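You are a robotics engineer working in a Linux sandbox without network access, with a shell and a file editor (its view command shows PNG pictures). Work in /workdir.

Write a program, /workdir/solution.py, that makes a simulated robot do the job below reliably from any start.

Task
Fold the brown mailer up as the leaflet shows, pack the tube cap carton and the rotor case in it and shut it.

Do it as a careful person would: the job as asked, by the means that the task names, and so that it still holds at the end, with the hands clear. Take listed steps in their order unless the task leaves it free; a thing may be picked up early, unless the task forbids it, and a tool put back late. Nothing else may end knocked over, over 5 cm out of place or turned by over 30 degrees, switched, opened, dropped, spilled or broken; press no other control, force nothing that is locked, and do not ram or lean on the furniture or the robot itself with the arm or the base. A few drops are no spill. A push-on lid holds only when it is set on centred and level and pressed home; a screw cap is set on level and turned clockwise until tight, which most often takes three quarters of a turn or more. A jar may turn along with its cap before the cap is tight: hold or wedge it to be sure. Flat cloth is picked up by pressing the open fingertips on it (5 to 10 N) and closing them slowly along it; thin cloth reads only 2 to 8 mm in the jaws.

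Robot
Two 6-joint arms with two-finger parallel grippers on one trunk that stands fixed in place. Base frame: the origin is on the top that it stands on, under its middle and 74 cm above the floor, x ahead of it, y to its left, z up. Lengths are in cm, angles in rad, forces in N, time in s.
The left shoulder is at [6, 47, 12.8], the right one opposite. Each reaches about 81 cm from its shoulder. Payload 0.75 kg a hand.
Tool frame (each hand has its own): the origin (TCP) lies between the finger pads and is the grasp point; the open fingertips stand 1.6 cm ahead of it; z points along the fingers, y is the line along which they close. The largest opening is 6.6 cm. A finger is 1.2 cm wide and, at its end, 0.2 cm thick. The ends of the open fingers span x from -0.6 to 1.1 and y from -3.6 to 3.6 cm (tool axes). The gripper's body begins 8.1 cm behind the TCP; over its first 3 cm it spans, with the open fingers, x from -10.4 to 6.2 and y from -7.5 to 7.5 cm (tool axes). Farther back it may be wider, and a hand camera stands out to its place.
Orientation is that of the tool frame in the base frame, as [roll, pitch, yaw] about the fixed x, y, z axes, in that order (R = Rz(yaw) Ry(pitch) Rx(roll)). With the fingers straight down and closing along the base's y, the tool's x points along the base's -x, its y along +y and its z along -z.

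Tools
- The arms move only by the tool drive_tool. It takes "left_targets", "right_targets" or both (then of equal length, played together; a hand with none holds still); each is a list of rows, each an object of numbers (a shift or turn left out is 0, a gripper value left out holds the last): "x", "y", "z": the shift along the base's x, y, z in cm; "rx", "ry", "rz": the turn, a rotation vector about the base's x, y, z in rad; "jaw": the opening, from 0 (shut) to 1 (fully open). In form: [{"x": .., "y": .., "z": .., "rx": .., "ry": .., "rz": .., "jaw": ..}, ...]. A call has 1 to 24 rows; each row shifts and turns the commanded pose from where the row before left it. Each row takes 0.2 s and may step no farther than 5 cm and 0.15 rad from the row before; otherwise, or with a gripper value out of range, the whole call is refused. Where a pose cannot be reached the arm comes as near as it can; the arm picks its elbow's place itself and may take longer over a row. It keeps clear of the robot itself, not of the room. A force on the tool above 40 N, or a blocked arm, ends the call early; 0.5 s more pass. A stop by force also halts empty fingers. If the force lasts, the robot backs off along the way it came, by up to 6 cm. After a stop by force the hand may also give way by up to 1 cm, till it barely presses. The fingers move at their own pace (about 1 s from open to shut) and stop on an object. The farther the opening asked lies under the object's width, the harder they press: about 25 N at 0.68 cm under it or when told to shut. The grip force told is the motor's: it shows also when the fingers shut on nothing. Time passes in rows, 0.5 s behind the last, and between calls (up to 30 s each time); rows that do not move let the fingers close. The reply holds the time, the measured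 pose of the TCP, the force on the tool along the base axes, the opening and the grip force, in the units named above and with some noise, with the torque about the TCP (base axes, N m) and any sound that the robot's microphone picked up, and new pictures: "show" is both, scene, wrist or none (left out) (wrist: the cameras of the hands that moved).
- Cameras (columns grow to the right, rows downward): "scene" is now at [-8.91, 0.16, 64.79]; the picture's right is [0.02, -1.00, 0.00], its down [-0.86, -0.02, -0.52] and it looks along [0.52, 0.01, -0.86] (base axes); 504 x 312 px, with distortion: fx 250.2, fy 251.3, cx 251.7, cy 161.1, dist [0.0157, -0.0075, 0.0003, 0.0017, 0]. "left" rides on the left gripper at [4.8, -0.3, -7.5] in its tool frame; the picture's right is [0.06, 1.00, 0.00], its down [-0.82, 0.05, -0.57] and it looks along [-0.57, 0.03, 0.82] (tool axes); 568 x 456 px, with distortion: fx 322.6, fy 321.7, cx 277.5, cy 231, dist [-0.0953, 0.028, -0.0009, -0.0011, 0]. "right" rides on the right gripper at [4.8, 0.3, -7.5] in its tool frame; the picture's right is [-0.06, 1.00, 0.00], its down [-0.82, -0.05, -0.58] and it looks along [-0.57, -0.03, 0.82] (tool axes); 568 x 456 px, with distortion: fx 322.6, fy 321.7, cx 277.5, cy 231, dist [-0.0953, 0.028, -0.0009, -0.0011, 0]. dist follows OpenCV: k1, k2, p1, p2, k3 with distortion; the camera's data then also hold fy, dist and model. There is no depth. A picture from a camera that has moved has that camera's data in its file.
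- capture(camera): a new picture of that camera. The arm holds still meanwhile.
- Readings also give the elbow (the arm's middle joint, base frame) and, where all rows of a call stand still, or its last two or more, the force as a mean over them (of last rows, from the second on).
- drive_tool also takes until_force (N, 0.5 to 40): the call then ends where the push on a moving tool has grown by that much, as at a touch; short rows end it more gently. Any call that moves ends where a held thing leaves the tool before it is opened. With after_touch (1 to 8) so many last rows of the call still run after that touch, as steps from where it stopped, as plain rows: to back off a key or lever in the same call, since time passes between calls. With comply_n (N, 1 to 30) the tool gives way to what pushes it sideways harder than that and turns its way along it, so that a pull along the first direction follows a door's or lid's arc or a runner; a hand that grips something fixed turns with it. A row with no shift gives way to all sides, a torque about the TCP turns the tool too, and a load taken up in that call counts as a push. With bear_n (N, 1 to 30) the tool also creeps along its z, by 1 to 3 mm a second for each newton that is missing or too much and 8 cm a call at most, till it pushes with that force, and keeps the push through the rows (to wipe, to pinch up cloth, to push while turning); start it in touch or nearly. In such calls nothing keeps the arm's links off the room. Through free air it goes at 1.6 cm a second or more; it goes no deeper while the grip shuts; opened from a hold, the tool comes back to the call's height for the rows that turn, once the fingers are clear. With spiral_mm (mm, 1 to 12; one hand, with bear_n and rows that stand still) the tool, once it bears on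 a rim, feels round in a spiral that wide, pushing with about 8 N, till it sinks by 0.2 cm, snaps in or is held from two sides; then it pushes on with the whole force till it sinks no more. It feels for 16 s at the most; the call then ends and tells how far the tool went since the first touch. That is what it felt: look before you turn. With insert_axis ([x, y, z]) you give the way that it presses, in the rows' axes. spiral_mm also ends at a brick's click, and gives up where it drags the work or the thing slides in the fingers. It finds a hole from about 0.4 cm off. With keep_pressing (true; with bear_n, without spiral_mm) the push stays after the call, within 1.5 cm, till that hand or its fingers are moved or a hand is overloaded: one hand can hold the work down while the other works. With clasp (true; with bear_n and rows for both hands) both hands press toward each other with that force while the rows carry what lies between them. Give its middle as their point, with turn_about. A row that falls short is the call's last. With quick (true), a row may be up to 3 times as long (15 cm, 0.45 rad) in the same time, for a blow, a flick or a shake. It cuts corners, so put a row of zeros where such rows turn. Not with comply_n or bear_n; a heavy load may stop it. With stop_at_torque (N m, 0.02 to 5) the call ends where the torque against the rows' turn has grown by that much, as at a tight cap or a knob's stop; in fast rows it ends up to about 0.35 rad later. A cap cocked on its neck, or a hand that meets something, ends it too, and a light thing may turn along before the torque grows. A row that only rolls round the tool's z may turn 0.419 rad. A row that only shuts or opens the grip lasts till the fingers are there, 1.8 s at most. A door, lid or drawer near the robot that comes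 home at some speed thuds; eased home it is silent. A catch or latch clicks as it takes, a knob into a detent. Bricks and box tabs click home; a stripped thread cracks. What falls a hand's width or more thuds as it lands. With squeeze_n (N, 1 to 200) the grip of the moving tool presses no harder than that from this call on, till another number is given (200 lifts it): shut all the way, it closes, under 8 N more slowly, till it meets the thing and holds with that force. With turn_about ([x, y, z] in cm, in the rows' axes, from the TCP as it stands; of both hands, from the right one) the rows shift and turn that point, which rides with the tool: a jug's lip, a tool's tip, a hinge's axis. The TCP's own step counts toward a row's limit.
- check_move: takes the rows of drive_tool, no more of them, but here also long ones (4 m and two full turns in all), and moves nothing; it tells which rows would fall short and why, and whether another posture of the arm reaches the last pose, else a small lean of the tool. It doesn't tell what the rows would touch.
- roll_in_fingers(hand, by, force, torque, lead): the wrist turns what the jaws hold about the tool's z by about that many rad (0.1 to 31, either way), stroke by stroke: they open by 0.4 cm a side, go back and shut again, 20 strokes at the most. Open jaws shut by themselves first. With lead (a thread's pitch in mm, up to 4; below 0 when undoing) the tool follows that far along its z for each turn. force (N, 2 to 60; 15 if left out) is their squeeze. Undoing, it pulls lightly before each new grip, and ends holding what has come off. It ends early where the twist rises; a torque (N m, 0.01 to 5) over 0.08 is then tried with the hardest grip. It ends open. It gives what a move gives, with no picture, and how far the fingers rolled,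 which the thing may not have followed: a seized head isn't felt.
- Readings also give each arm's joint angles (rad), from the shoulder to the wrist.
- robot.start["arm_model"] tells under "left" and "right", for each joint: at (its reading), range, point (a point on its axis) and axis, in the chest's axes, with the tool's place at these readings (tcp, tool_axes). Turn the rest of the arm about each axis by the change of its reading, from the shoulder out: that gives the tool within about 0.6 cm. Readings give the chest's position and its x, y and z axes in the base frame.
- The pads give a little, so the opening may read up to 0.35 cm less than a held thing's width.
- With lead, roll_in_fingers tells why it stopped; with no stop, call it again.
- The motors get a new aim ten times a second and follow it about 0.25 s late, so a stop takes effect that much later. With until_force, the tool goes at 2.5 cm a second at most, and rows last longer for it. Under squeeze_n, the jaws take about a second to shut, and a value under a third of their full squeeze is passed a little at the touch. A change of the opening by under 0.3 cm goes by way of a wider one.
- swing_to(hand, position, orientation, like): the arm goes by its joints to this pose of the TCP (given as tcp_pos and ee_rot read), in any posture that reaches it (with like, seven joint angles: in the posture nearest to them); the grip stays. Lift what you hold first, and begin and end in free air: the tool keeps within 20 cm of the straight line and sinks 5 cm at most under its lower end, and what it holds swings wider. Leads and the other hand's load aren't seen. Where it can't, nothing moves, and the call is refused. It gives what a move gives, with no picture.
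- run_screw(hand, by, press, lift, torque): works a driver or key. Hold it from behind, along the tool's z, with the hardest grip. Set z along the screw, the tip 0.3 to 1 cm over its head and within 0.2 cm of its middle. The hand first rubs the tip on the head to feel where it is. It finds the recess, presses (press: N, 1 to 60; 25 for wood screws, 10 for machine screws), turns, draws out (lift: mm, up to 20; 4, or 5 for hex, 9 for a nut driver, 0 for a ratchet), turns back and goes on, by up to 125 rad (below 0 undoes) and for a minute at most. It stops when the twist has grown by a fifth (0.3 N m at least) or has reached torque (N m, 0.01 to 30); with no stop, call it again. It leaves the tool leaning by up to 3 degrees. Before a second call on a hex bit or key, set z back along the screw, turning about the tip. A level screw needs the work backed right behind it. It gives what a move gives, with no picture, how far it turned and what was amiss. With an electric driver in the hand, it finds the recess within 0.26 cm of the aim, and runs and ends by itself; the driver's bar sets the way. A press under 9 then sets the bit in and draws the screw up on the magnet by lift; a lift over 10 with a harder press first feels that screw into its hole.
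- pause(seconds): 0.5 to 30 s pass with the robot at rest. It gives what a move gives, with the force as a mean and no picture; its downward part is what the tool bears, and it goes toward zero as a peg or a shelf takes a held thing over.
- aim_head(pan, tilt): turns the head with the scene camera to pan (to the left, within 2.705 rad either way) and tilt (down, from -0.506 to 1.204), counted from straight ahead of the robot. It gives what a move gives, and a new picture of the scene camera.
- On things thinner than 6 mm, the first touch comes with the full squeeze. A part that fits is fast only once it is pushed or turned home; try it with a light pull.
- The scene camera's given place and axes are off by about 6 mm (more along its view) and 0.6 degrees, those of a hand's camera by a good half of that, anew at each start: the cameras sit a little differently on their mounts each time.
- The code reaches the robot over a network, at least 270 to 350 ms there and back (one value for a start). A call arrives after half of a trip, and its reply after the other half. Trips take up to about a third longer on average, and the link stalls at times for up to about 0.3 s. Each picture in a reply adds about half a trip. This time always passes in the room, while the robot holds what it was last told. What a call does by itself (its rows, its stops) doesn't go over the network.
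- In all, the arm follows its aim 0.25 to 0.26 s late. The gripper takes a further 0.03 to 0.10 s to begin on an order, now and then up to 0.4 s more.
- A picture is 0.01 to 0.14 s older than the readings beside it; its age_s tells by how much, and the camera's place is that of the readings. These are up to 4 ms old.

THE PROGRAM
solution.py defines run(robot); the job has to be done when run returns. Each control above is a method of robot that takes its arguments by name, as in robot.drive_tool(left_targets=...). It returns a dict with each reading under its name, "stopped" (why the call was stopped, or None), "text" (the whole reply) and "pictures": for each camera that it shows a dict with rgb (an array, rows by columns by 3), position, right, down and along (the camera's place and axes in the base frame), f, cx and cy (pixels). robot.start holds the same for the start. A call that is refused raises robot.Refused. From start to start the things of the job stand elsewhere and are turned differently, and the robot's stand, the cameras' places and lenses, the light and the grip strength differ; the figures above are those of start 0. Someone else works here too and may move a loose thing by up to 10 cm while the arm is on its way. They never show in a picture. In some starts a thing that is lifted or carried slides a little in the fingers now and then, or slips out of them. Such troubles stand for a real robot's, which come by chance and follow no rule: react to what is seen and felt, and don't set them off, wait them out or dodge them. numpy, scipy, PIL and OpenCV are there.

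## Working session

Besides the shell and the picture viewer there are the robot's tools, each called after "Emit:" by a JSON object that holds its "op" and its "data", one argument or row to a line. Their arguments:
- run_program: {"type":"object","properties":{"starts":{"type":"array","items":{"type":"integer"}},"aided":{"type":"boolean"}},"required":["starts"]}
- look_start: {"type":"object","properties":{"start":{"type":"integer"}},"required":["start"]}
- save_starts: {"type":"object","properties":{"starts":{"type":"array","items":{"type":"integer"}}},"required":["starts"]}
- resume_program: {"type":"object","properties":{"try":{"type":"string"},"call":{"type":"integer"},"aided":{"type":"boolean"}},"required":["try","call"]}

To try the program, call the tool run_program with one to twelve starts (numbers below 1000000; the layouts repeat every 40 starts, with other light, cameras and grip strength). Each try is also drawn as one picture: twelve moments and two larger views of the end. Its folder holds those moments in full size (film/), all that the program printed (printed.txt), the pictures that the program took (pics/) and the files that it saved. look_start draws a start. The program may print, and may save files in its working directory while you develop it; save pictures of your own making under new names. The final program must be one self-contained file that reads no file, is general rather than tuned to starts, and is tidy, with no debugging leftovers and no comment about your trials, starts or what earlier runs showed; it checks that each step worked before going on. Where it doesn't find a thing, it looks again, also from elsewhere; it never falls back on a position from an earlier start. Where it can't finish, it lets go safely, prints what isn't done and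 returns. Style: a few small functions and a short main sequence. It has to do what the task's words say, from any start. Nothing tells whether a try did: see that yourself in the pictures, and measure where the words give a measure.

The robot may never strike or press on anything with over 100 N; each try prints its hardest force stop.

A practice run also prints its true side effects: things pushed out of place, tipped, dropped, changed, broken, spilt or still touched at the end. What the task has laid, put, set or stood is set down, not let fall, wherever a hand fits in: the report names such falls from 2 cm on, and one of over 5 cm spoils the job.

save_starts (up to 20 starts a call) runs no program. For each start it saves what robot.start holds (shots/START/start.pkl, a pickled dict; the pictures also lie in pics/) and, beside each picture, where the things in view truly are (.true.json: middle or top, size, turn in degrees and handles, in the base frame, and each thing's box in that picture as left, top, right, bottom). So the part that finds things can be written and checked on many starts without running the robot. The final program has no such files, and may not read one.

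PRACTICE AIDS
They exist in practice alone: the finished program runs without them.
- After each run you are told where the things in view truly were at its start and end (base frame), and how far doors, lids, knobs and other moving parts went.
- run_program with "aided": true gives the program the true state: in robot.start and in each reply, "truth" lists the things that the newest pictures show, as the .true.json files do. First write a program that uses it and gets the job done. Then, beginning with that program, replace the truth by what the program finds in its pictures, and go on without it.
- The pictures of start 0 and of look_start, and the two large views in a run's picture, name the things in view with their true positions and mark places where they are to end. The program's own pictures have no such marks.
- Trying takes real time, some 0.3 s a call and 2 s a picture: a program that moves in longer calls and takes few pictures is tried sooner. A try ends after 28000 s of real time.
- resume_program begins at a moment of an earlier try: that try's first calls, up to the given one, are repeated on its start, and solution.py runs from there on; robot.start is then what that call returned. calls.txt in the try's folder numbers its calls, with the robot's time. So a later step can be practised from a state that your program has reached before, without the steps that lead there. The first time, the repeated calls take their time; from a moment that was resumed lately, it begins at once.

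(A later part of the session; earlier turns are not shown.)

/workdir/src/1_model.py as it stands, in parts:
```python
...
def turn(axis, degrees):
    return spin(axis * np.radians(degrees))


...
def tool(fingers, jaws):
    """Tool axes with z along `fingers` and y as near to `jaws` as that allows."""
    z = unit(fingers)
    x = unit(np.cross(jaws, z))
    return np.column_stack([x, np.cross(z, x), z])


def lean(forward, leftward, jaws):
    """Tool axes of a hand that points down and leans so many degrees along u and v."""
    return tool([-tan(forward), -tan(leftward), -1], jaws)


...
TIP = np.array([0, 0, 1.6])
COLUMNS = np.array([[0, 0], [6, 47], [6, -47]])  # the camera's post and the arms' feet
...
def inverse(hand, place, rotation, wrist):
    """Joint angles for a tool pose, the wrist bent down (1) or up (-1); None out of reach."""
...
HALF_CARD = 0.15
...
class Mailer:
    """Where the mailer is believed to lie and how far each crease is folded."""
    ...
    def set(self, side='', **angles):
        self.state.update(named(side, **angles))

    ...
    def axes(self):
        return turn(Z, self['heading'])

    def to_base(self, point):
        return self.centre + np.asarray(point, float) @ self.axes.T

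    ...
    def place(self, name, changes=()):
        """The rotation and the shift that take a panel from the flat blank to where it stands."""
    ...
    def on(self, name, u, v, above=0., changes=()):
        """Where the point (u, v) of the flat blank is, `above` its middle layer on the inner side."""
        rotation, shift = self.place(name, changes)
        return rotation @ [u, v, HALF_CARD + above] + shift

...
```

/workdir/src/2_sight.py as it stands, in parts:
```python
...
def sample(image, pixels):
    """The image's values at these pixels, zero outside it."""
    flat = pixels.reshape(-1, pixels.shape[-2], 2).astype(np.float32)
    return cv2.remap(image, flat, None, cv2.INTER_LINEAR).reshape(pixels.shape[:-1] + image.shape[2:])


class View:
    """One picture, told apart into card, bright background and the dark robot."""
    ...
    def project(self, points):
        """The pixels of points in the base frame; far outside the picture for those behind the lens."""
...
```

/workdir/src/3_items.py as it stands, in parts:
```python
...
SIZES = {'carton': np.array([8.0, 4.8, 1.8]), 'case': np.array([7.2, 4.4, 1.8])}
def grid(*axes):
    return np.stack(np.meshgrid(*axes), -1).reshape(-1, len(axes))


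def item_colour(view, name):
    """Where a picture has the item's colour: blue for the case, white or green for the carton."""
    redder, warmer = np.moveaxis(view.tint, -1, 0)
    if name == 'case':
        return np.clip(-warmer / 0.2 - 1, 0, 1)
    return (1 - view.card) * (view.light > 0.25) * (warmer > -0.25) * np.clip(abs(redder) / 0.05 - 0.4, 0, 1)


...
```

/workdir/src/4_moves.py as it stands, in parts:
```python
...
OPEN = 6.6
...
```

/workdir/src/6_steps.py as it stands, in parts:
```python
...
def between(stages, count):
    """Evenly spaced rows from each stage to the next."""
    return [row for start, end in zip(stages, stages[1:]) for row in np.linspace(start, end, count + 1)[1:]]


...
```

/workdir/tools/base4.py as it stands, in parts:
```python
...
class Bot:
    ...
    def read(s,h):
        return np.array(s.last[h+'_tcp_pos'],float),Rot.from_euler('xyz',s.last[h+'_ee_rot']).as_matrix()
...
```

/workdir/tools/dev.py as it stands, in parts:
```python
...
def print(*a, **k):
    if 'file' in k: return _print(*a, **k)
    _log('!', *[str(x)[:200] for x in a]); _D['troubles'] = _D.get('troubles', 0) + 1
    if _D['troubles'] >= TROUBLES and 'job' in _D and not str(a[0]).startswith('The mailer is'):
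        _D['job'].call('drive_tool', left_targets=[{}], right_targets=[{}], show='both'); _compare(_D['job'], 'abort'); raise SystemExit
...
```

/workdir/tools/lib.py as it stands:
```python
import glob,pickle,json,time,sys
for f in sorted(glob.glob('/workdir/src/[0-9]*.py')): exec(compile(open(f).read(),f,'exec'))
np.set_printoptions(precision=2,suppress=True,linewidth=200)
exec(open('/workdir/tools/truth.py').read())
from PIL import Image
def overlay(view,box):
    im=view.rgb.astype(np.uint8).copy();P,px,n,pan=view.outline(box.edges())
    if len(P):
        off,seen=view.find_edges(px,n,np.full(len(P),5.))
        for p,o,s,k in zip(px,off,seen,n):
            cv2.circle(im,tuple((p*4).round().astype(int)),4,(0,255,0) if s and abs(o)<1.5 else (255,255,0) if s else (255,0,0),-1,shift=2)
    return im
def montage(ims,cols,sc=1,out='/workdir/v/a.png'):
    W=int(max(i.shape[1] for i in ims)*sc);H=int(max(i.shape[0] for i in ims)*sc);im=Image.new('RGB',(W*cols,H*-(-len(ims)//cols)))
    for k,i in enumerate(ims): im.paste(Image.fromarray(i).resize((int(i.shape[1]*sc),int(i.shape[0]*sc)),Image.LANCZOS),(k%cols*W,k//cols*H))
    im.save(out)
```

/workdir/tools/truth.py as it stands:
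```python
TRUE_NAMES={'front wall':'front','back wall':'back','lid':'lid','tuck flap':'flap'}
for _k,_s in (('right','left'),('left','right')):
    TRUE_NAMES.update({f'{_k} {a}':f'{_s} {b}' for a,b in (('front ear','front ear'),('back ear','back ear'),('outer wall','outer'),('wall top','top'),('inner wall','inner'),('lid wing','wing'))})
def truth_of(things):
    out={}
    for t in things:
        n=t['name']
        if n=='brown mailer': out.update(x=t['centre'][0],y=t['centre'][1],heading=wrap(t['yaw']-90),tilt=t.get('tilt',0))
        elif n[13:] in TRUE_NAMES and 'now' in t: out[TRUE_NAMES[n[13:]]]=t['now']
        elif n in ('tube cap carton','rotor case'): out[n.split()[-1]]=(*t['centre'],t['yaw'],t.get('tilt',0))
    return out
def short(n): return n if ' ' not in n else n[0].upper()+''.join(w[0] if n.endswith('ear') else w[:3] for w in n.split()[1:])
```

```bash
cd /workdir; cat > tools/itemtest.py <<'EOF'
exec(open('/workdir/tools/lib.py').read())
import multiprocessing as mp
cv2.setNumThreads(1)
exec(open(sys.argv[1]).read())
name=(sys.argv+['carton'])[2]
def work(a):
    kind,f=a;s=pickle.load(open(f,'rb'));T=truth_of(s['reply']['truth']);out=[]
    if name not in T: return out
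    x,y,z,h,tilt=T[name]
    for cam in s['reply']['pictures']:
        v=View(cam,s['reply'],s['errors'],dict(s['table']))
        if kind=='near':
            if norm(v.origin[:2]-[x,y])>9: continue
            sc,p=spot_item(v,name,np.array([x+.6,y-.5,z-.9,h+8]))
            k='inbox' if z>1.05 else 'near'
        else: sc,p=spot_item(v,name);k='scene' if cam=='scene' else 'far'
        out.append((k,f,cam,sc,norm(p[:2]-[x,y]),abs((p[3]-h+90)%180-90),z))
    return out
S=pickle.load(open('v/itemset.pkl','rb'));S=[a for i,a in enumerate(S) if a[0]=='near' or i%int((sys.argv+[0,0,2])[3] or 2)==0 or 'start64' in a[1] or 'start69' in a[1]]
t=time.time()
with mp.Pool(2) as P: R=[r for o in P.map(work,S,4) for r in o]
for k in ('far','scene','near','inbox'):
    r=[a for a in R if a[0]==k];good=np.array([a[3] for a in r if a[4]<2]);bad=np.array([a[3] for a in r if a[4]>=2]+[0])
    e=np.array([a[4:6] for a in r if a[4]<2 and a[3]>.45]+[(0,0)])
    print(k,len(r),'good',len(good),np.percentile(np.r_[good,1],[0,5,25,50]).round(2),'bad',np.percentile(bad,[50,90,97,100]).round(2),'err',np.percentile(e,[50,95,100],axis=0).T.round(2).tolist())
B={}
for a in R:
    if a[0] in('far','scene'): B[a[1]]=max(B.get(a[1],a),a,key=lambda a:a[3])
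print('poses',len(B),'right&>.65',sum(a[3]>.65 and a[4]<2 for a in B.values()),'wrong>.45',sum(a[3]>.45 and a[4]>=2 for a in B.values()),'wrong>.65',sum(a[3]>.65 and a[4]>=2 for a in B.values()),f'{time.time()-t:.0f}s')
for a in sorted([a for a in R if a[0] in('near','inbox')],key=lambda a:a[3])[:4]+sorted([a for a in R if a[4]>=2],key=lambda a:-a[3])[:4]: print('  ',a[0],a[1][5:],a[2],np.round(a[3:],2))
pickle.dump(R,open('v/itemres.pkl','wb'))
EOF
echo > v/A.py
cat > v/C.py <<'EOF'
def item_layers(view, name):
    redder, warmer = np.moveaxis(view.tint, -1, 0)
    blue = np.clip((redder - warmer) / 0.1 - 1.5, 0, 1)
    green = np.clip(-redder / 0.08 - 1.2, 0, 1) * (1 - blue)
    face = blue if name == 'case' else (1 - blue) * (1 - view.card) * (view.light > 0.25)
    return np.float32(np.dstack([redder, face, blue if name == 'case' else green, view.light > 0.2]))

def item_scores(view, name, layers, poses, gap):
    half, height = SIZES[name][:2] / 2, SIZES[name][2]
    outward = np.array([1, 1j, -1, -1j])[:, None]
    rim = outward * (np.tile(half, 2)[:, None] + 1j * np.tile(half[::-1], 2)[:, None] * np.linspace(-0.8, 0.8, 7))
    x, y, foot, heading = poses.T[:, :, None, None]
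    turned = np.exp(1j * np.radians(heading))
    rim, outward = x + 1j * y + rim * turned, outward * turned
    z = foot + height * (((complex(*view.origin[:2]) - rim) / outward).real < 0)
    inside, outside, stripe = (sample(layers, view.project(np.stack([side.real, side.imag, level], -1)))
                       for side, level in ((rim - gap * outward, z), (rim + gap * outward, z), (rim - 0.65 * outward, 0 * z + foot + height)))
    edges = np.clip(abs(inside - outside)[..., 0] / 0.05 - 0.3, 0, 1) * inside[..., 1] * outside[..., 3]
    return edges.mean(axis=(1, 2)) * np.clip(2.5 * stripe[:, 1::2, :, 2].mean(2).max(1), 0.1, 1)

def spot_item(view, name, near=None):
    layers = item_layers(view, name)
    if near is None:
        poses = grid(np.arange(-6., 40), np.arange(-54., 55), [0], [0])
        poses = poses[norm(poses[:, None, :2] - COLUMNS, axis=2).min(1) > 11]
        ring = 1.75 * np.array([turn(Z, a) @ U for a in range(0, 360, 45)]) + 1.8 * Z
        hits = sample(layers, view.project(poses[:, :3] + ring[:, None]))[..., 2].max(0)
        poses = poses[np.argsort(hits)[-500:]]
        trials = [poses + [0, 0, 0, heading] for heading in range(0, 180, 15)]
        near = np.vstack(trials)[np.argmax([item_scores(view, name, layers, part, 0.7) for part in trials])]
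    steps = np.arange(-3, 4)
    for stride in (0.4, 0.2, 0.08):
        poses = near + grid(steps, steps, [0], 12 * steps) * stride
        near = poses[item_scores(view, name, layers, poses, 0.05 + stride).argmax()]
    return item_scores(view, name, layers, near[None], 0.5)[0], near
EOF
for v in A C; do echo == $v; python3 tools/itemtest.py v/$v.py; done
```

```text
== A
far 324 good 117 [0.33 0.39 0.5  0.6 ] bad [0.3  0.4  0.5  0.63] err [[0.74, 1.33, 1.89], [1.2, 7.29, 51.08]]
scene 162 good 147 [0.43 0.64 0.74 0.84] bad [0.44 0.5  0.51 0.52] err [[0.44, 1.08, 1.44], [1.12, 2.62, 4.6]]
near 54 good 54 [0.25 0.28 0.96 0.98] bad [0. 0. 0. 0.] err [[0.43, 0.65, 0.85], [0.8, 1.7, 3.2]]
inbox 27 good 27 [0.67 0.69 0.75 0.89] bad [0. 0. 0. 0.] err [[0.29, 0.61, 0.74], [0.72, 1.54, 2.08]]
poses 162 right&>.65 142 wrong>.45 5 wrong>.65 0 27s
   near 078_start69/snap073.pkl left [0.25 0.92 0.16 0.9 ]
   near 078_start69/snap085.pkl left [0.27 0.92 0.64 0.9 ]
   near 078_start69/snap076.pkl left [0.28 0.92 0.64 0.9 ]
   near 078_start69/snap088.pkl left [0.28 0.92 0.64 0.9 ]
   far 068_start14/snap025.pkl right [0.63 2.88 2.28 0.9 ]
   far 068_start14/snap019.pkl right [0.63 2.78 2.28 0.9 ]
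   far 078_start64/snap029.pkl right [ 0.63 40.85 84.48  0.9 ]
   far 078_start64/snap028.pkl right [ 0.54  9.95 30.24  0.9 ]
== C
far 324 good 92 [0.03 0.12 0.38 0.55] bad [0.05 0.08 0.29 0.74] err [[0.59, 1.1, 1.18], [1.16, 6.64, 15.48]]
scene 162 good 156 [0.47 0.55 0.75 0.83] bad [0.04 0.52 0.59 0.62] err [[0.34, 0.83, 1.02], [1.08, 8.42, 11.28]]
near 54 good 54 [0.93 0.95 0.96 0.98] bad [0. 0. 0. 0.] err [[0.45, 0.85, 0.85], [0.64, 2.13, 3.2]]
inbox 27 good 27 [0.23 0.27 0.38 0.51] bad [0. 0. 0. 0.] err [[0.27, 0.62, 0.7], [1.28, 4.1, 4.48]]
poses 162 right&>.65 140 wrong>.45 4 wrong>.65 0 16s
   inbox 078_start62/snap073.pkl left [0.23 0.36 0.64 1.2 ]
   inbox 069_start9/snap117.pkl left [0.24 0.1  2.56 1.2 ]
   inbox 071_start59/snap071.pkl left [0.32 0.51 3.68 1.2 ]
   inbox 078_start62/snap077.pkl right [0.37 0.36 6.88 1.2 ]
   far 078_start64/snap010.pkl right [ 0.74  3.62 12.24  0.9 ]
   scene 069_start15/snap134.pkl scene [0.62 5.32 5.44 1.2 ]
   far 078_start69/snap078.pkl right [0.57 3.02 2.8  0.9 ]
   far 078_start69/snap075.pkl right [0.57 3.23 3.28 0.9 ]
```

```bash
cd /workdir; cat > tools/itemview.py <<'EOF'
"""itemview.py CODE RUN:snap:cam ...: picture and carton layers"""
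exec(open('/workdir/tools/lib.py').read())
exec(open(sys.argv[1]).read())
ims=[]
for a in sys.argv[2:]:
    run,n,cam=a.split(':');d=glob.glob(f'/workdir/runs/{run}')[0]
    s=pickle.load(open(f'{d}/snap{int(n):03d}.pkl','rb'));v=View(cam,s['reply'],s['errors'],dict(s['table']))
    c=item_layers(v,'carton');ims+=[v.rgb.astype(np.uint8),np.uint8(np.dstack([np.clip(c[...,0]*2+.4,0,1),c[...,2],c[...,1]])*255)]
montage(ims,4,0.6)
EOF
python3 tools/itemview.py v/C.py 078_start62:73:left 069_start9:117:left 071_start59:71:left 078_start62:77:right 078_start64:10:right 069_start15:134:scene
```

```text
(no output)
```

View /workdir/v/a.png

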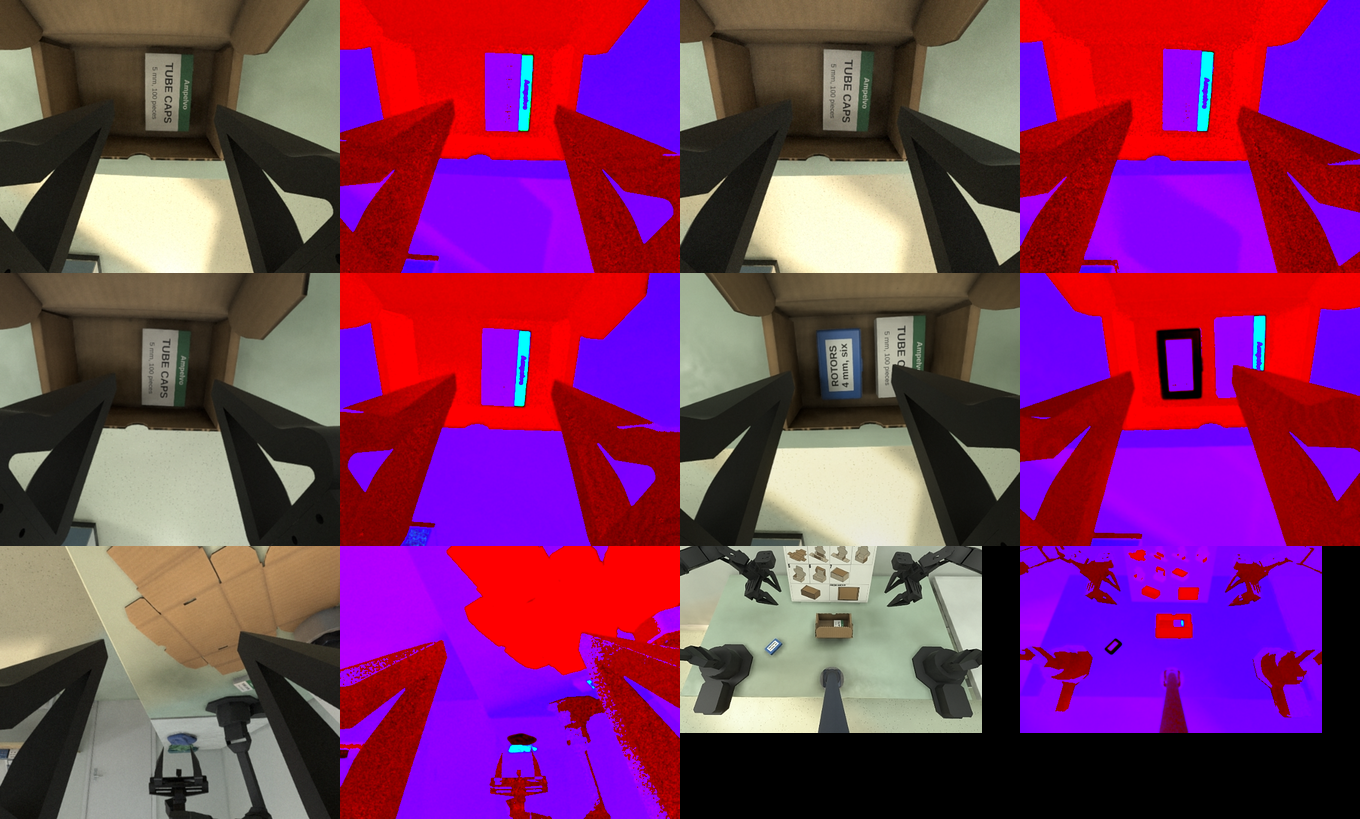

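```bash
cd /workdir; cat > v/D.py <<'EOF'
def item_layers(view, name):
    """A picture's tint, where it could show the item, and where it shows the case's blue or the carton's green."""
    redder, warmer = np.moveaxis(view.tint, -1, 0)
    blue = np.clip((redder - warmer) / 0.1 - 1.5, 0, 1)
    if name == 'case':
        return np.float32(np.dstack([blue / 10, blue, blue]))
    face = (1 - blue) * (1 - view.card) * (view.light > 0.2)
    return np.float32(np.dstack([redder, face, face * np.clip(-redder / 0.08 - 1.2, 0, 1)]))


def item_scores(view, name, layers, poses, gap):
    """For each pose (x, y, z of the foot, heading): how clearly its four edges show, and the colour along one."""
    half, height = SIZES[name][:2] / 2, SIZES[name][2]
    outward = np.array([1, 1j, -1, -1j])[:, None]
    rim = outward * (np.tile(half, 2)[:, None] + 1j * np.tile(half[::-1], 2)[:, None] * np.linspace(-0.8, 0.8, 7))
    x, y, foot, heading = poses.T[:, :, None, None]
    turned = np.exp(1j * np.radians(heading))
    rim, outward = x + 1j * y + rim * turned, outward * turned
    top = np.broadcast_to(foot + height, rim.shape)
    outline = np.where(((complex(*view.origin[:2]) - rim) / outward).real < 0, top, foot)
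    inside, outside, border = (sample(layers, view.project(np.stack([side.real, side.imag, z], -1))) for side, z in
                               ((rim - gap * outward, outline), (rim + gap * outward, outline), (rim - outward / 2, top)))
    edges = np.clip(abs(inside - outside)[..., 0] / 0.05 - 0.3, 0, 1) * inside[..., 1]
    return edges.mean(axis=(1, 2)) * np.clip(2.5 * border[:, 1::2, :, 2].mean(2).max(1), 0.1, 1)


def spot_item(view, name, near=None):
    """The item's score and pose in a picture, anywhere on the table or close to the pose `near`."""
    layers = item_layers(view, name)
    if near is None:
        poses = grid(np.arange(-6., 40), np.arange(-54., 55), [0], [0])
        poses = poses[(norm(poses[:, None, :2] - COLUMNS, axis=2).min(1) > 11)
                      & (norm(poses[:, :2] - view.origin[:2], axis=1) < 1.5 * view.origin[2])]
        ring = np.array([turn(Z, angle) @ (1.8 * (U + Z)) for angle in range(0, 360, 45)])
        hits = sample(layers, view.project(poses[:, :3] + ring[:, None]))[..., 2].sum(0)
        trials = [poses[np.argsort(hits)[-500:]] + [0, 0, 0, heading] for heading in range(0, 180, 15)]
        near = np.vstack(trials)[np.argmax([item_scores(view, name, layers, part, 0.7) for part in trials])]
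    steps = np.arange(-3, 4)
    for stride in (0.7, 0.4, 0.2, 0.08):
        poses = near + grid(steps, steps, [0], 12 * steps) * stride
        near = poses[item_scores(view, name, layers, poses, 0.05 + stride).argmax()]
    return item_scores(view, name, layers, near[None], 0.5)[0], near
EOF
python3 tools/itemtest.py v/D.py carton 1; python3 tools/itemtest.py v/D.py case 1;  python3 tools/itemtest.py v/A.py case 2
```

```text
far 628 good 59 [0.05 0.67 0.93 0.99] bad [0.02 0.05 0.05 0.53] err [[0.5, 1.1, 1.26], [0.72, 1.92, 2.88]]
scene 314 good 298 [0.49 0.61 0.75 0.83] bad [0.03 0.53 0.59 0.63] err [[0.44, 0.86, 1.5], [0.92, 5.98, 11.28]]
near 54 good 54 [0.93 0.95 0.96 0.97] bad [0. 0. 0. 0.] err [[0.43, 0.82, 0.84], [0.56, 2.02, 2.96]]
inbox 27 good 27 [0.75 0.77 0.8  1.  ] bad [0. 0. 0. 0.] err [[0.31, 0.59, 0.79], [0.4, 1.25, 1.52]]
poses 314 right&>.65 293 wrong>.45 0 wrong>.65 0 32s
   inbox 069_start9/snap121.pkl right [0.75 0.22 0.08 1.2 ]
   inbox 078_start73/snap083.pkl right [0.76 0.52 0.56 1.2 ]
   inbox 068_start19/snap128.pkl right [0.77 0.2  0.32 1.2 ]
   inbox 068_start37/snap166.pkl right [0.79 0.37 0.16 1.2 ]
   scene 068_start37/snap164.pkl scene [0.63 5.36 8.12 1.2 ]
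   scene 069_start15/snap134.pkl scene [ 0.55  4.96 10.    1.2 ]
   far 071_start57/snap010.pkl left [0.53 5.27 3.08 0.9 ]
   scene 066_start37/snap073.pkl scene [0.52 5.56 5.72 1.2 ]
far 628 good 36 [0.61 0.67 0.79 1.  ] bad [0.   0.   0.19 0.59] err [[0.48, 0.67, 0.77], [0.52, 1.98, 2.68]]
scene 314 good 314 [0.47 0.69 0.91 0.96] bad [0. 0. 0. 0.] err [[0.48, 0.89, 1.1], [1.0, 3.88, 8.6]]
near 70 good 70 [1. 1. 1. 1.] bad [0. 0. 0. 0.] err [[0.32, 0.63, 0.72], [0.56, 1.04, 1.52]]
inbox 13 good 13 [1. 1. 1. 1.] bad [0. 0. 0. 0.] err [[0.33, 0.59, 0.7], [0.56, 1.04, 1.04]]
poses 314 right&>.65 307 wrong>.45 0 wrong>.65 0 29s
   near 061_start25/snap014.pkl right [1.   0.53 1.52 0.9 ]
   near 061_start8/snap014.pkl right [1.   0.21 0.32 0.9 ]
   near 061_start8/snap015.pkl right [1.   0.24 0.16 0.9 ]
   near 062_start25/snap014.pkl right [1.   0.57 0.56 0.9 ]
   far 066_start3/snap028.pkl left [0.59 3.24 5.   0.9 ]
   far 063_start3/snap018.pkl left [0.57 3.2  5.   0.9 ]
   far 066_start3/snap020.pkl left [0.57 3.24 5.   0.9 ]
   far 066_start3/snap032.pkl left [0.57 3.4  5.   0.9 ]
far 324 good 108 [0.37 0.42 0.57 0.68] bad [0.   0.42 0.55 0.57] err [[0.65, 1.11, 1.42], [1.2, 11.64, 46.6]]
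scene 162 good 162 [0.36 0.68 0.89 0.94] bad [0. 0. 0. 0.] err [[0.4, 0.8, 1.08], [1.28, 3.08, 3.48]]
near 70 good 70 [1. 1. 1. 1.] bad [0. 0. 0. 0.] err [[0.32, 0.63, 0.71], [0.32, 1.28, 1.6]]
inbox 13 good 13 [1. 1. 1. 1.] bad [0. 0. 0. 0.] err [[0.33, 0.6, 0.74], [0.32, 1.14, 1.76]]
poses 162 right&>.65 161 wrong>.45 0 wrong>.65 0 25s
   near 061_start25/snap014.pkl right [1.   0.53 1.28 0.9 ]
   near 061_start8/snap014.pkl right [1.   0.2  0.32 0.9 ]
   near 061_start8/snap015.pkl right [1.   0.2  0.32 0.9 ]
   near 062_start25/snap014.pkl right [1.   0.53 1.28 0.9 ]
   far 066_start8/snap022.pkl left [ 0.57  2.38 19.36  0.9 ]
   far 069_start4/snap016.pkl left [ 0.57  3.66 17.04  0.9 ]
   far 069_start2/snap022.pkl left [0.57 4.21 1.   0.9 ]
   far 071_start57/snap025.pkl left [ 0.56  3.28 23.88  0.9 ]
```

```bash
cd /workdir; python3 - <<'EOF'
p='src/3_items.py';s=open(p).read();s=s[:s.index('def item_colour')]+open('v/D.py').read()
s=s.replace('''    inside, outside, border = (sample(layers, view.project(np.stack([side.real, side.imag, z], -1))) for side, z in
                               ((rim - gap * outward, outline), (rim + gap * outward, outline), (rim - outward / 2, top)))
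''','''    lines = (rim - gap * outward, outline), (rim + gap * outward, outline), (rim - outward / 2, top)
    inside, outside, border = (sample(layers, view.project(np.stack([xy.real, xy.imag, z], -1))) for xy, z in lines)
''')
open(p,'w').write(s)
EOF
awk '/^== 2/,/^== 3/' runs/078_start71/log.txt | grep -v "item " | cut -c1-210 | head -50; sed -n 95,260p src/2_sight.py
```

```text
== 2 crease_front_wall right from call 48 t=160 clock 07:10:52
49 163s look_from<find_items l[7.7 21.1 19. ] lag[-0.1 0.1 0.1] F1 w6.59 r[6.4 -20.9 19. ] lag[-0. -0. 0.1] F4 w6.59 
50 166s approach<crease r[5.2 -3. 5.3] lag[-0. 0.1 -0.1] F9 w6.59 rot[-0.2 -0.1 -0. ] 
   #20 glance 0.99 at 22.0,-0.2,2 agree 0.99 clear 6 err -0.22,-0.05,-0.1
51 169s crease<crease_front_wall r[5.2 -3. 0.3] lag[-0.1 -0.1 0.3] F15 w6.51 rot[-0.2 -0.1 0.2] 
52 171s crease<crease_front_wall r[5.2 -3. 0.3] lag[-0.1 -0. -0. ] F9 w6.59 rot[-0. 0.2 -0.1] 
53 172s crease<crease_front_wall r[5.2 -3. 0.3] lag[-0.1 -0. -0. ] F22 w6.59 rot[-0.5 -0.5 0.7] 
54 178s grip<crease r[5.2 -3. 0.3] lag[-0.1 0. -0. ] F19 w5.88 rot[-0.4 -0.4 0.8] 
55 180s crease<crease_front_wall r[5.3 -3. 0.8] lag[-0. -0. -0.1] F4 w6.59 rot[-0.3 -0.1 0.3] 
56 182s crease<crease_front_wall r[5.3 -3. 0.3] lag[0. -0. -0.1] F23 w6.51 rot[-0.3 -0.5 0.3] 
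57 188s grip<crease r[5.3 -3. 0.3] lag[-0.1 0.1 -0.1] F25 w5.92 rot[-0.1 -0.3 0.6] 
58 190s crease<crease_front_wall r[5.4 -3. 0.8] lag[-0.1 0.1 -0.1] F5 w6.59 rot[-0.3 0. 0.2] 
59 192s crease<crease_front_wall r[5.4 -3. 0.3] lag[-0.1 0. -0.1] F23 w6.51 rot[-0.4 -0.4 0.3] 
60 198s grip<crease r[5.4 -3. 0.3] lag[-0.1 0.1 -0.1] F23 w5.88 rot[-0.3 -0.3 0.6] 
61 200s crease<crease_front_wall r[5.5 -3. 0.8] lag[-0. 0.1 -0. ] F3 w6.59 rot[-0.1 0. 0.2] 
62 201s crease<crease_front_wall r[5.5 -3. 0.3] lag[0. -0. -0.1] F23 w6.51 rot[-0.2 -0.5 0.4] 
63 207s grip<crease r[5.5 -3. 0.3] lag[-0.1 0. -0.1] F24 w5.70 rot[-0. -0.5 0.6] 
64 214s crease<crease_front_wall r[5.9 -3. 0.3] lag[-1. -0.4 -0.9] F4 w2.33 rot[-0.4 2. -0.9] 
65 215s crease<crease_front_wall r[5.9 -3. 0.3] lag[-0.7 -0.7 -1.9] F7 w0.00 rot[-0.6 3. -1.2] 
66 220s crease<crease_front_wall r[5.9 -3. 8.3] lag[0.1 0. 0. ] F7 w0.59 rot[-0. -0.3 0.3] 
67 222s look_from<survey l[7.7 21. 19. ] lag[-0.1 0.1 0.2] F0 w6.59 r[6.3 -21. 19. ] lag[-0. 0.1 -0. ] F6 w6.59 
   #21 follow 0.89 at 23.4,-0.6,2 agree 0.93 clear 162 err -0.17,-0.19,-0.4 front=5
! crease_front_wall (right) did not take.
68 225s look_from<find_items l[6.2 21.4 19. ] lag[-0.1 0.1 0.2] F1 w6.59 r[5. -20.6 19. ] lag[-0. 0.1 -0. ] F4 w6.59 
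69 229s approach<crease r[5.2 -3. 5.3] lag[-0.1 0.2 0.1] F9 w6.59 rot[-0. -0.1 0.2] 
   #23 glance 0.99 at 23.4,-0.4,2 agree 0.99 clear 6 err -0.18,-0.00,-0.3
70 231s crease<crease_front_wall r[5.2 -3. 0.3] lag[-0.1 0.1 0.2] F17 w6.47 rot[-0.4 -0.3 -0.4] 
71 233s crease<crease_front_wall r[5.2 -3. 0.3] lag[-0.1 0. -0.1] F9 w6.59 rot[-0.2 -0.2 0.5] 
72 234s crease<crease_front_wall r[5.2 -3. 0.3] lag[-0.1 0.1 -0. ] F23 w6.59 rot[-0.4 -0.4 0.9] 
73 240s grip<crease r[5.2 -3. 0.3] lag[-0.1 0.1 -0.1] F21 w5.92 rot[-0.4 -0.3 0.9] 
74 242s crease<crease_front_wall r[5.3 -3. 0.8] lag[-0. -0. -0.4] F2 w6.59 rot[-0.4 0.1 0.4] 
75 244s crease<crease_front_wall r[5.3 -3. 0.3] lag[0.1 0. -0.1] F23 w6.55 rot[-0. -0.4 0.5] 
76 250s grip<crease r[5.3 -3. 0.3] lag[-0.1 0.1 -0. ] F24 w5.88 rot[0.1 -0.3 0.8] 
77 252s crease<crease_front_wall r[5.4 -3. 0.8] lag[0. 0.1 0. ] F5 w6.59 rot[-0. 0.1 0.2] 
78 254s crease<crease_front_wall r[5.4 -3. 0.3] lag[0.1 0.1 -0.1] F25 w6.59 rot[-0.1 -0.4 0.2] 
79 260s grip<crease r[5.4 -3. 0.3] lag[-0.2 0.1 -0.1] F24 w5.77 rot[-0. -0.3 0.7] 
80 266s crease<crease_front_wall r[5.7 -2.9 0.3] lag[-0.1 -0.1 -0. ] F15 w5.59 rot[0.1 1.5 -0.3] 
81 267s crease<crease_front_wall r[5.7 -2.9 0.3] lag[-0.1 -0.1 -0. ] F25 w5.59 rot[0.2 1.4 -0.1] 
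82 270s crease<crease_front_wall r[5.7 -2.9 8.3] lag[0. -0.2 -7.8] F3 w6.03 rot[-0. -27.3 0.2] right hand out of reach, approached as far as the arm can: row 1 (row 1: the arm can't take that pose from this pos
83 271s crease<crease_front_wall l[6.2 21.2 19. ] lag[-0.1 0. -0.1] F1 w6.59 rot[0.3 -0.1 0.2] r[5.7 -2.9 8.3] lag[0. -0.1 -7.9] F2 w5.62 rot[1. -29. 0.4] stopped in row 3 (right hand): the force on the tool pa
! crease_front_wall (right): stopped in row 3 (right hand): the force on the tool passed its limit at 48 N (the readings are from after the stop); the commanded pose is now the measured one.
84 273s release<let_go l[6.2 22.8 26.5] lag[0. 0.1 -0.2] F4 w6.59 
85 275s release<let_go r[3.4 -3.1 7.3] lag[-0.1 -0.1 -0.4] F3 w6.59 
86 277s swing<route 
87 279s swing<route 
88 282s look_from<survey l[6.2 21.2 19. ] lag[0.1 -0.1 0.1] F1 w6.59 r[5. -20.8 19. ] lag[-0. 0.1 -0. ] F2 w6.59 
   #24 follow 0.93 at 23.4,-0.7,1 agree 0.93 clear 161 err -0.23,-0.10,-0.3 front=21
89 284s look_from<find_items l[5.9 21.6 19. ] lag[0.1 -0.1 0.1] F3 w6.59 r[5.4 -20.4 19. ] lag[-0. 0. -0.1] F3 w6.59 
90 288s approach<crease r[5.2 -3. 5.3] lag[-0.1 0. 0. ] F8 w6.59 rot[0.1 -0.1 0.1] 
   #26 glance 0.99 at 23.4,-0.6,1 agree 0.98 clear 7 err -0.23,0.02,-0.3
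        points, directions = (np.vstack([edge[i] for edge in edges] * 2) for i in (0, 1))
        panels = np.concatenate([[i] * len(edge[0]) for i, edge in enumerate(edges)] * 2)
        normals = np.array([edge[2] for edge in edges])[panels] * HALF_CARD
        pixels = self.project(points)
        along = self.project(points + 0.1 * directions) - pixels
        length = norm(along, axis=1, keepdims=True)
        outward = along[:, ::-1] * [1, -1] / (length + 1e-9) * np.repeat([1, -1], len(points) // 2)[:, None]
        points = points + normals * np.sign(np.sum((self.project(points + normals) - pixels) * outward, 1))[:, None]
        pixels = self.project(points)
        beyond = sample(self.silhouette(edges), pixels[:, None] + np.array([[2.5], [4], [7]]) * outward[:, None])
        free = ~beyond.any(1) & (length[:, 0] > 0.12) & self.shows(pixels, 8)
        return points[free], pixels[free], outward[free], panels[free]

    def find_edges(self, pixels, outward, reach):
        """How far outward from each pixel the card truly ends, and whether it was seen to."""
        steps = np.arange(-int(reach.max()) - 8, int(reach.max()) + 9.)
        lines = pixels[:, None] + steps[:, None] * outward[:, None]
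        aside = 1.5 * outward[:, None, ::-1] * [1, -1]
        colour = sum(sample(self.rgb, lines + k * aside) for k in (-1, 0, 1)) / 3
        contrast = norm(np.gradient(colour, axis=1), axis=2)
        inside = np.roll(uniform_filter1d(sample(self.card, lines), 5, axis=1), 3, 1)
        outside = np.roll(uniform_filter1d(sample(self.clear, lines), 5, axis=1), -4, 1)
        peak = (contrast >= np.roll(contrast, 1, 1)) & (contrast > np.roll(contrast, -1, 1))
        near = abs(steps) <= reach[:, None]
        score = contrast * (peak & near & (inside > 0.35) & (outside > 0.85)) / (1 + (steps / reach[:, None]) ** 2)
        rows, best = np.arange(len(pixels)), np.clip(score.argmax(1), 1, len(steps) - 2)
        before, top, after = (contrast[rows, best + k] for k in (-1, 0, 1))
        return steps[best] + 0.5 * (before - after) / (before - 2 * top + after - 1e-6), score.max(1) > 3


class Sight:
    """A Kalman filter for the cameras' errors and the mailer's state, fed with the mailer's outline."""

    def __init__(self, box):
        self.box, self.table = box, {}
        self.slots = {name: len(CAMERA_DOUBT) + i for i, name in enumerate(box.state)}
        self.errors = self.covariance = None

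    def views(self, reply):
        """The reply's pictures, with the scene camera's last."""
        return [View(camera, reply, self.errors, self.table) for camera in sorted(reply['pictures'])]

    def doubt(self, names, amount):
        for name in names:
            self.covariance[self.slots[name], self.slots[name]] += amount ** 2

    def doubt_place(self, amount):
        self.doubt('xy', amount)
        self.doubt(['heading'], 4 * amount)

    def evidence(self, view, narrowing):
        """The normal equations that one picture gives for the whole state."""
        points, pixels, outward, panels = view.outline(self.box.edges())
        if len(points) < 8:
            return 0 * self.covariance, 0 * self.covariance[0]
        slope = np.stack([np.sum((view.project(points + 0.01 * axis) - pixels) * outward, 1) for axis in (U, V, Z)], 1)
        wrench = 100 * np.hstack([np.cross(points, slope), slope])
        rows = np.zeros((len(points), len(self.covariance)))
        rows[:, CAMERA_SLOTS[view.camera]] = -wrench @ view.twists.T
        rows[:, len(self.errors):] = wrench @ self.box.twists().T * MOVED_BY[panels]
        noise = np.hypot(0.7, 0.05 * norm(wrench[:, 3:], axis=1))
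        spread = np.sqrt(np.sum(rows @ self.covariance * rows, 1))
        reach = np.minimum(3 * spread, 60) * narrowing + 3 * noise
        offset, seen = view.find_edges(pixels, outward, reach)
        weight = seen / (noise ** 2 + (reach - 3 * noise) ** 2 / 9) / (1 + (offset / (0.4 * reach)) ** 2)
        shake = wrench @ view.twists[-6:].T * PICTURE_DOUBT
        weighted = weight[:, None] * shake
        left = rows.T * weight - rows.T @ weighted @ np.linalg.solve(np.eye(6) + shake.T @ weighted, weighted.T)
        return left @ rows, left @ offset

    def fit(self, views):
        """Bring the estimate into line with the mailer's outline in these pictures."""
        prior = now = np.r_[self.errors, list(self.box.state.values())]
        for narrowing in (1, 0.7, 0.45, 0.25, 0.12, 0.05, 0, 0):
            for view in views:
                view.correct(self.errors)
            information, pull = map(sum, zip(*[self.evidence(view, narrowing) for view in views]))
            gain = np.eye(len(now)) + self.covariance @ information
            now = now + np.linalg.solve(gain, self.covariance @ pull + prior - now)
            self.errors = now[:len(self.errors)]
            self.box.state.update(zip(self.box.state, now[len(self.errors):]))
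        self.covariance = np.linalg.solve(gain, self.covariance)

    def agreement(self, views):
        """The share of card among what shows where the mailer is believed to be."""
        card, clear = sum(view.cover(self.box.edges()) for view in views)
        return (card + 40) / (card + clear + 40)

    def scan(self, views, name, values, caution=0):
        """Give one entry of the state that of these values which covers the most card."""
        believed, scores = self.box[name], {}
        for value in [believed, *values]:
            self.box.state[name] = value
            edges = self.box.edges()
            card, clear = sum(view.cover(edges) for view in views)
            scores[value] = card - clear - caution * (clear + 0.3 * min(abs(value - believed), 30))
        self.box.state[name] = max(scores, key=scores.get)
        return max(scores.values())

    def settle(self, views, strides=(2, 1, 0.5)):
        """Shift and turn the estimate till it covers the card."""
        for stride in strides:
            for name, size in (('x', stride), ('y', stride), ('heading', 4 * stride)):
                score = self.scan(views, name, self.box[name] + size * np.array([-1, 1]))
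        return score

    def locate(self, views, headings=range(-180, 180, 12)):
        """Search the whole table for a place where the mailer covers more card than it does now."""
        box, scene = self.box, views[-1]
        pixels = scene.project(np.stack(np.meshgrid(np.arange(-20, 61), np.arange(-30, 31), 0, indexing='ij'), -1)[:, :, 0])
        seen = sample(scene.card - scene.clear, pixels)
        found, guesses = [(self.settle(views) + 10, box['x'], box['y'], box['heading'])], []
        for heading in headings:
            box.set(x=20, y=0, heading=heading)
            shape = sample(scene.silhouette(box.edges()), pixels).astype(np.float32)
            match = cv2.filter2D(seen, -1, shape, borderType=cv2.BORDER_CONSTANT)[24:57, 10:51]
            x, y = np.unravel_index(match.argmax(), match.shape)
            guesses.append((match.max(), x + 4., y - 20., heading))
        for _, x, y, heading in sorted(guesses)[-4:]:
            box.set(x=x, y=y, heading=heading)
            found.append((self.settle(views), box['x'], box['y'], box['heading']))
        box.set(**dict(zip(('x', 'y', 'heading'), max(found)[1:])))
        self.doubt_place(1.5)

    def calibrate(self, shots):
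        """Learn the cameras' errors from several sets of views of the flat blank; tell whether they agree."""
        self.errors = np.zeros(len(CAMERA_DOUBT))
        self.covariance = np.diag(np.r_[CAMERA_DOUBT, np.zeros(len(self.box.state))] ** 2)
        usual = np.inf
        for *wrists, scene in shots:
            if self.agreement([scene]) < usual - 0.04:
                self.locate([scene])
                self.fit([scene])
            self.fit(wrists)
            scene.correct(self.errors)
            usual = self.agreement([scene])
        return min(usual, self.agreement(wrists)) > 0.8

    def refit(self, views, folds, amount):
        """Fit the mailer alone, with a doubt of `amount` cm in its place and most of all in these folds."""
        self.covariance = 0 * self.covariance
        self.doubt_place(amount)
        self.doubt(['front', 'back', 'lid', 'flap', 'left wing', 'right wing'], 3 * amount)
        self.doubt(folds, 12 * amount)
        self.fit(views)

    def follow(self, views, folds):
        """Measure the mailer after a step that may have moved it, and left these folds at any angle."""
        box, believed, lost, found = self.box, dict(self.box.state), self.agreement(views) < 0.88, {}
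        for share in (1, 0.5) if lost and folds else (1,):
            box.state.update(believed, **{name: share * believed[name] for name in folds})
            if lost:
                self.locate(views, believed['heading'] + np.arange(-60, 61, 12))
            for _ in range(2):
                for name in folds:
                    self.scan(views, name, np.arange(-48, 130, 6), caution=1)
                score = self.settle(views)
            found[score + 50 * share] = dict(box.state)
        box.state.update(found[max(found)])
        self.refit(views, folds, 0.5)
        for side in SIDE:
            if self.box.latched(side):
                self.box.set(side, outer=90, top=90, inner=90, front_ear=90, back_ear=90)

    def glance(self, views, folds):
        if self.agreement(views) < 0.62:
```

```bash
cd /workdir; sed -n 80,84p runs/078_start71/calls.txt | cut -c1-600; grep -h "can't take that pose" runs/07*/log.txt runs/06[6-9]*/log.txt | cut -c1-120 | head -20; python3 - <<'EOF'
exec(open('/workdir/tools/lib.py').read())
for x,h in ((22,0),(23.4,2),(20.6,-5),(23.4,6),(23.4,-6)):
  b=Mailer();b.set(x=x,y=-.4,heading=h)
  for a in (20,40,51):
    ax=b.axes@turn(np.cross(U,Z),a)@tool(-Z,-U);p=b.to_base([5.7,-3,.3])-ax@(TIP+2.8*V)
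    print(x,h,a,inverse('right',p,ax,1))
EOF
```

```text
80 265.5 s drive_tool
81 267.2 s drive_tool
82 269.7 s drive_tool
83 271.1 s drive_tool
84 273.2 s drive_tool
82 270s crease<crease_front_wall r[5.7 -2.9 8.3] lag[0. -0.2 -7.8] F3 w6.03 rot[-0. -27.3 0.2] right hand out of reach, 
22 0 20 [ 1.2   0.53  1.53 -0.39  0.99 -0.17]
22 0 40 [ 1.35  0.52  1.66 -0.85  0.98  0.28]
22 0 51 [ 1.42  0.56  1.7  -1.08  1.06  0.5 ]
23.4 2 20 [ 1.17  0.55  1.5  -0.38  0.98 -0.24]
23.4 2 40 [ 1.31  0.53  1.65 -0.87  0.94  0.23]
23.4 2 51 [ 1.38  0.55  1.71 -1.11  1.01  0.48]
20.6 -5 20 [ 1.23  0.51  1.57 -0.4   1.01 -0.05]
20.6 -5 40 [ 1.38  0.53  1.65 -0.82  1.06  0.36]
20.6 -5 51 [ 1.46  0.57  1.67 -1.02  1.15  0.54]
23.4 6 20 [ 1.17  0.55  1.49 -0.37  0.96 -0.31]
23.4 6 40 [ 1.3   0.52  1.67 -0.88  0.89  0.19]
23.4 6 51 [ 1.37  0.54  1.73 -1.15  0.95  0.46]
23.4 -6 20 [ 1.18  0.54  1.52 -0.39  1.02 -0.09]
23.4 -6 40 [ 1.33  0.55  1.62 -0.83  1.05  0.32]
23.4 -6 51 [ 1.4   0.59  1.65 -1.03  1.13  0.51]
```

```bash
cd /workdir; grep -E "^(82|83) " runs/078_start71/log.txt | cut -c90-420; grep -hE "out of reach" runs/07*/log.txt runs/06[6-9]*/log.txt | sed -E 's/^[0-9]+ [0-9]+s ([a-z_<]+) .*out of reach[^(]*\(row [0-9]+: ([^;)]*).*/\1 \2/' | sort | uniq -c | sort -rn | head -20; sed -n 260,270p src/2_sight.py
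```

```text
 0.2] right hand out of reach, approached as far as the arm can: row 1 (row 1: the arm can't take that pose from this posture; short by 0.0 cm and 0.07 rad)
 0.2] r[5.7 -2.9 8.3] lag[0. -0.1 -7.9] F2 w5.62 rot[1. -29. 0.4] stopped in row 3 (right hand): the force on the tool passed its limit at 48 N (the readings are from after the stop); the commanded pose is now the measured one
     20 pull_clear<pick the arm would meet the robot's body
     15 pick<pack the arm would meet the robot's body
     13 latch<roll_side the arm would meet the other arm
     11 release<let_go the arm would meet the other arm
      4 release<let_go the arm would meet the robot's body
      1 crease<crease_front_wall the arm can't take that pose from this posture
        if self.agreement(views) < 0.62:
            raise Trouble('the mailer is not where it was')
        self.refit(views, folds, 0.25)
```

```bash
cd /workdir; python3 - <<'EOF'
exec(open('/workdir/tools/lib.py').read())
box=Mailer();s=-1
def steer(back, lid, flap, tilt, play):
    box.set(back=back, lid=lid, flap=flap)
    axes, outside = lean(tilt, 8 * s, U - 0.2 * s * V), -box.place('lid')[0][:, 2]
    point, across = box.on('flap', -24.2, s, -HALF_CARD), axes[:, 1]
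    jaw = np.clip(((point - box.on('lid', -18, 0, -HALF_CARD)) @ outside - play) / (across @ outside), 2.5, OPEN)
    rear=point-jaw*across;R,sh=box.place('lid');l=(rear-sh)@R;ridge=box.on('lid',-20.98,0,-.15);tip=box.on('flap',-26.3,0)
    # clearance of the ridge from the rear finger's inner face
    print(f'lid {lid:.0f} flap {flap:.0f} tilt {tilt:.0f} jaw {jaw:.1f} front {point[[0,2]]} rear r={l[0]+20.98:.1f} gap={-l[2]:.1f} ridge: ahead of rear {(ridge-rear)@across:.1f} up {-(ridge-rear)@axes[:,2]:.1f} flap tip {tip[[0,2]]}')
st=np.array([(87,-30,60,-5,1.3), (88, 0, 72, 0, 1.3), (89, 25, 84, 0, 1.3),(89, 40, 103, 8, 0.8), (89, 48, 121, 20, 0.1), (89, 60, 124, 30, 0.1), (89, 70, 117, 32, 0.1)])
for r in [st[0],*between(st,2)]: steer(*r)
EOF
for s in 1 9; do awk '/^== 17/,/^== 18/' runs/069_start$s/log.txt | awk '/^!/{print; exit} {print}' | awk '/[0-9]s shut_lid/{p=1} p' | cut -c1-160 | head -16; done
```

```text
lid -30 flap 60 tilt -5 jaw 4.7 front [-9.56 17.29] rear r=-3.8 gap=1.3 ridge: ahead of rear 3.2 up -3.0 flap tip [-8.48 19.1 ]
lid -15 flap 66 tilt -2 jaw 4.5 front [-6.1  17.75] rear r=-2.5 gap=1.3 ridge: ahead of rear 2.2 up -2.3 flap tip [-4.43 19.03]
lid 0 flap 72 tilt 0 jaw 4.6 front [-2.74 17.2 ] rear r=-1.2 gap=1.3 ridge: ahead of rear 1.6 up -1.4 flap tip [-0.71 17.78]
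lid 12 flap 78 tilt 0 jaw 4.8 front [-0.2  15.99] rear r=0.2 gap=1.3 ridge: ahead of rear 1.7 up -0.3 flap tip [ 1.91 15.88]
lid 25 flap 84 tilt 0 jaw 5.2 front [ 1.9  14.26] rear r=1.7 gap=1.3 ridge: ahead of rear 2.3 up 0.8 flap tip [ 3.85 13.46]
lid 32 flap 94 tilt 4 jaw 5.2 front [ 2.67 12.78] rear r=2.5 gap=1.1 ridge: ahead of rear 2.5 up 1.4 flap tip [ 4.3  11.45]
lid 40 flap 103 tilt 8 jaw 5.0 front [ 3.11 11.3 ] rear r=3.2 gap=0.8 ridge: ahead of rear 2.8 up 2.0 flap tip [4.28 9.56]
lid 44 flap 112 tilt 14 jaw 4.4 front [ 3.03 10.44] rear r=3.2 gap=0.4 ridge: ahead of rear 2.5 up 2.3 flap tip [3.78 8.47]
lid 48 flap 121 tilt 20 jaw 3.6 front [2.84 9.68] rear r=3.2 gap=0.1 ridge: ahead of rear 2.1 up 2.6 flap tip [3.13 7.6 ]
lid 54 flap 122 tilt 25 jaw 3.6 front [3.09 8.8 ] rear r=3.4 gap=0.1 ridge: ahead of rear 2.2 up 2.7 flap tip [3.11 6.7 ]
lid 60 flap 124 tilt 30 jaw 3.7 front [3.26 7.92] rear r=3.5 gap=0.1 ridge: ahead of rear 2.4 up 2.7 flap tip [3.   5.83]
lid 65 flap 120 tilt 31 jaw 4.0 front [3.59 7.15] rear r=3.7 gap=0.1 ridge: ahead of rear 2.7 up 2.8 flap tip [3.27 5.07]
lid 70 flap 117 tilt 32 jaw 4.3 front [3.85 6.36] rear r=3.9 gap=0.1 ridge: ahead of rear 3.1 up 2.8 flap tip [3.48 4.29]
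344 992s shut_lid r[-7.2 -1.3 17.4] lag[-0.2 0.1 0.2] F7 w2.95 
     spy lid=-10 flap=68
345 995s shut_lid r[-1.5 -1.3 15.3] lag[-0.1 0.1 -0.1] F4 w3.20 
     spy back=88 lid=16 flap=88
346 998s shut_lid r[0.6 -1.4 12.4] lag[0.1 -0.1 0.1] F3 w3.50 
     spy lid=36 flap=105
347 1002s shut_lid r[0.9 -1.4 10.8] lag[0.5 -0.3 -0.2] F8 w3.08 
     spy lid=48 flap=125
348 1004s shut_lid r[1.7 -1.5 9.1] lag[0.4 -0.4 -0.2] F7 w3.25 
     spy lid=60 flap=129
349 1007s shut_lid r[2. -1.5 8.1] lag[0.4 -0.3 -0.3] F4 w3.35 
     spy lid=66 flap=131
350 1010s shut_lid r[3.8 -0.4 6.2] lag[0.2 -0.2 -0.3] F7 w5.65 
     spy lid=88 flap=92
351 1011s shut_lid r[3.8 -0.4 6.2] lag[0.1 -0.3 -0.4] F5 w5.62 
     spy
372 1064s shut_lid r[-6.2 -1.3 17.4] lag[-0.3 -0. 0.2] F7 w2.96 
     spy lid=-8 flap=67
373 1068s shut_lid r[-0.4 -1.3 14.9] lag[-0.1 0.1 0.6] F10 w3.26 
     spy lid=23 flap=72
374 1070s shut_lid r[1.3 -1.4 11.8] lag[1. -0.3 0.5] F4 w3.57 
     spy back=84 lid=56 flap=60
375 1073s shut_lid r[1.6 -1.4 10.3] lag[-0. -0.3 -0.4] F9 w3.23 
     spy lid=67
376 1076s shut_lid r[2.2 -1.5 8.5] lag[0.1 -0.1 -0.5] F3 w3.43 
     spy lid=76
377 1079s shut_lid r[2.3 -1.6 7.5] lag[-0. -0.1 -0.3] F2 w3.84 
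     spy lid=79
378 1081s shut_lid r[4.2 -0.4 5.7] lag[0.3 -0.3 -0.4] F9 w5.61 
     spy lid=82
379 1083s shut_lid r[4.2 -0.4 5.7] lag[0.4 -0.5 -0.5] F2 w5.61 
     spy flap=63
```

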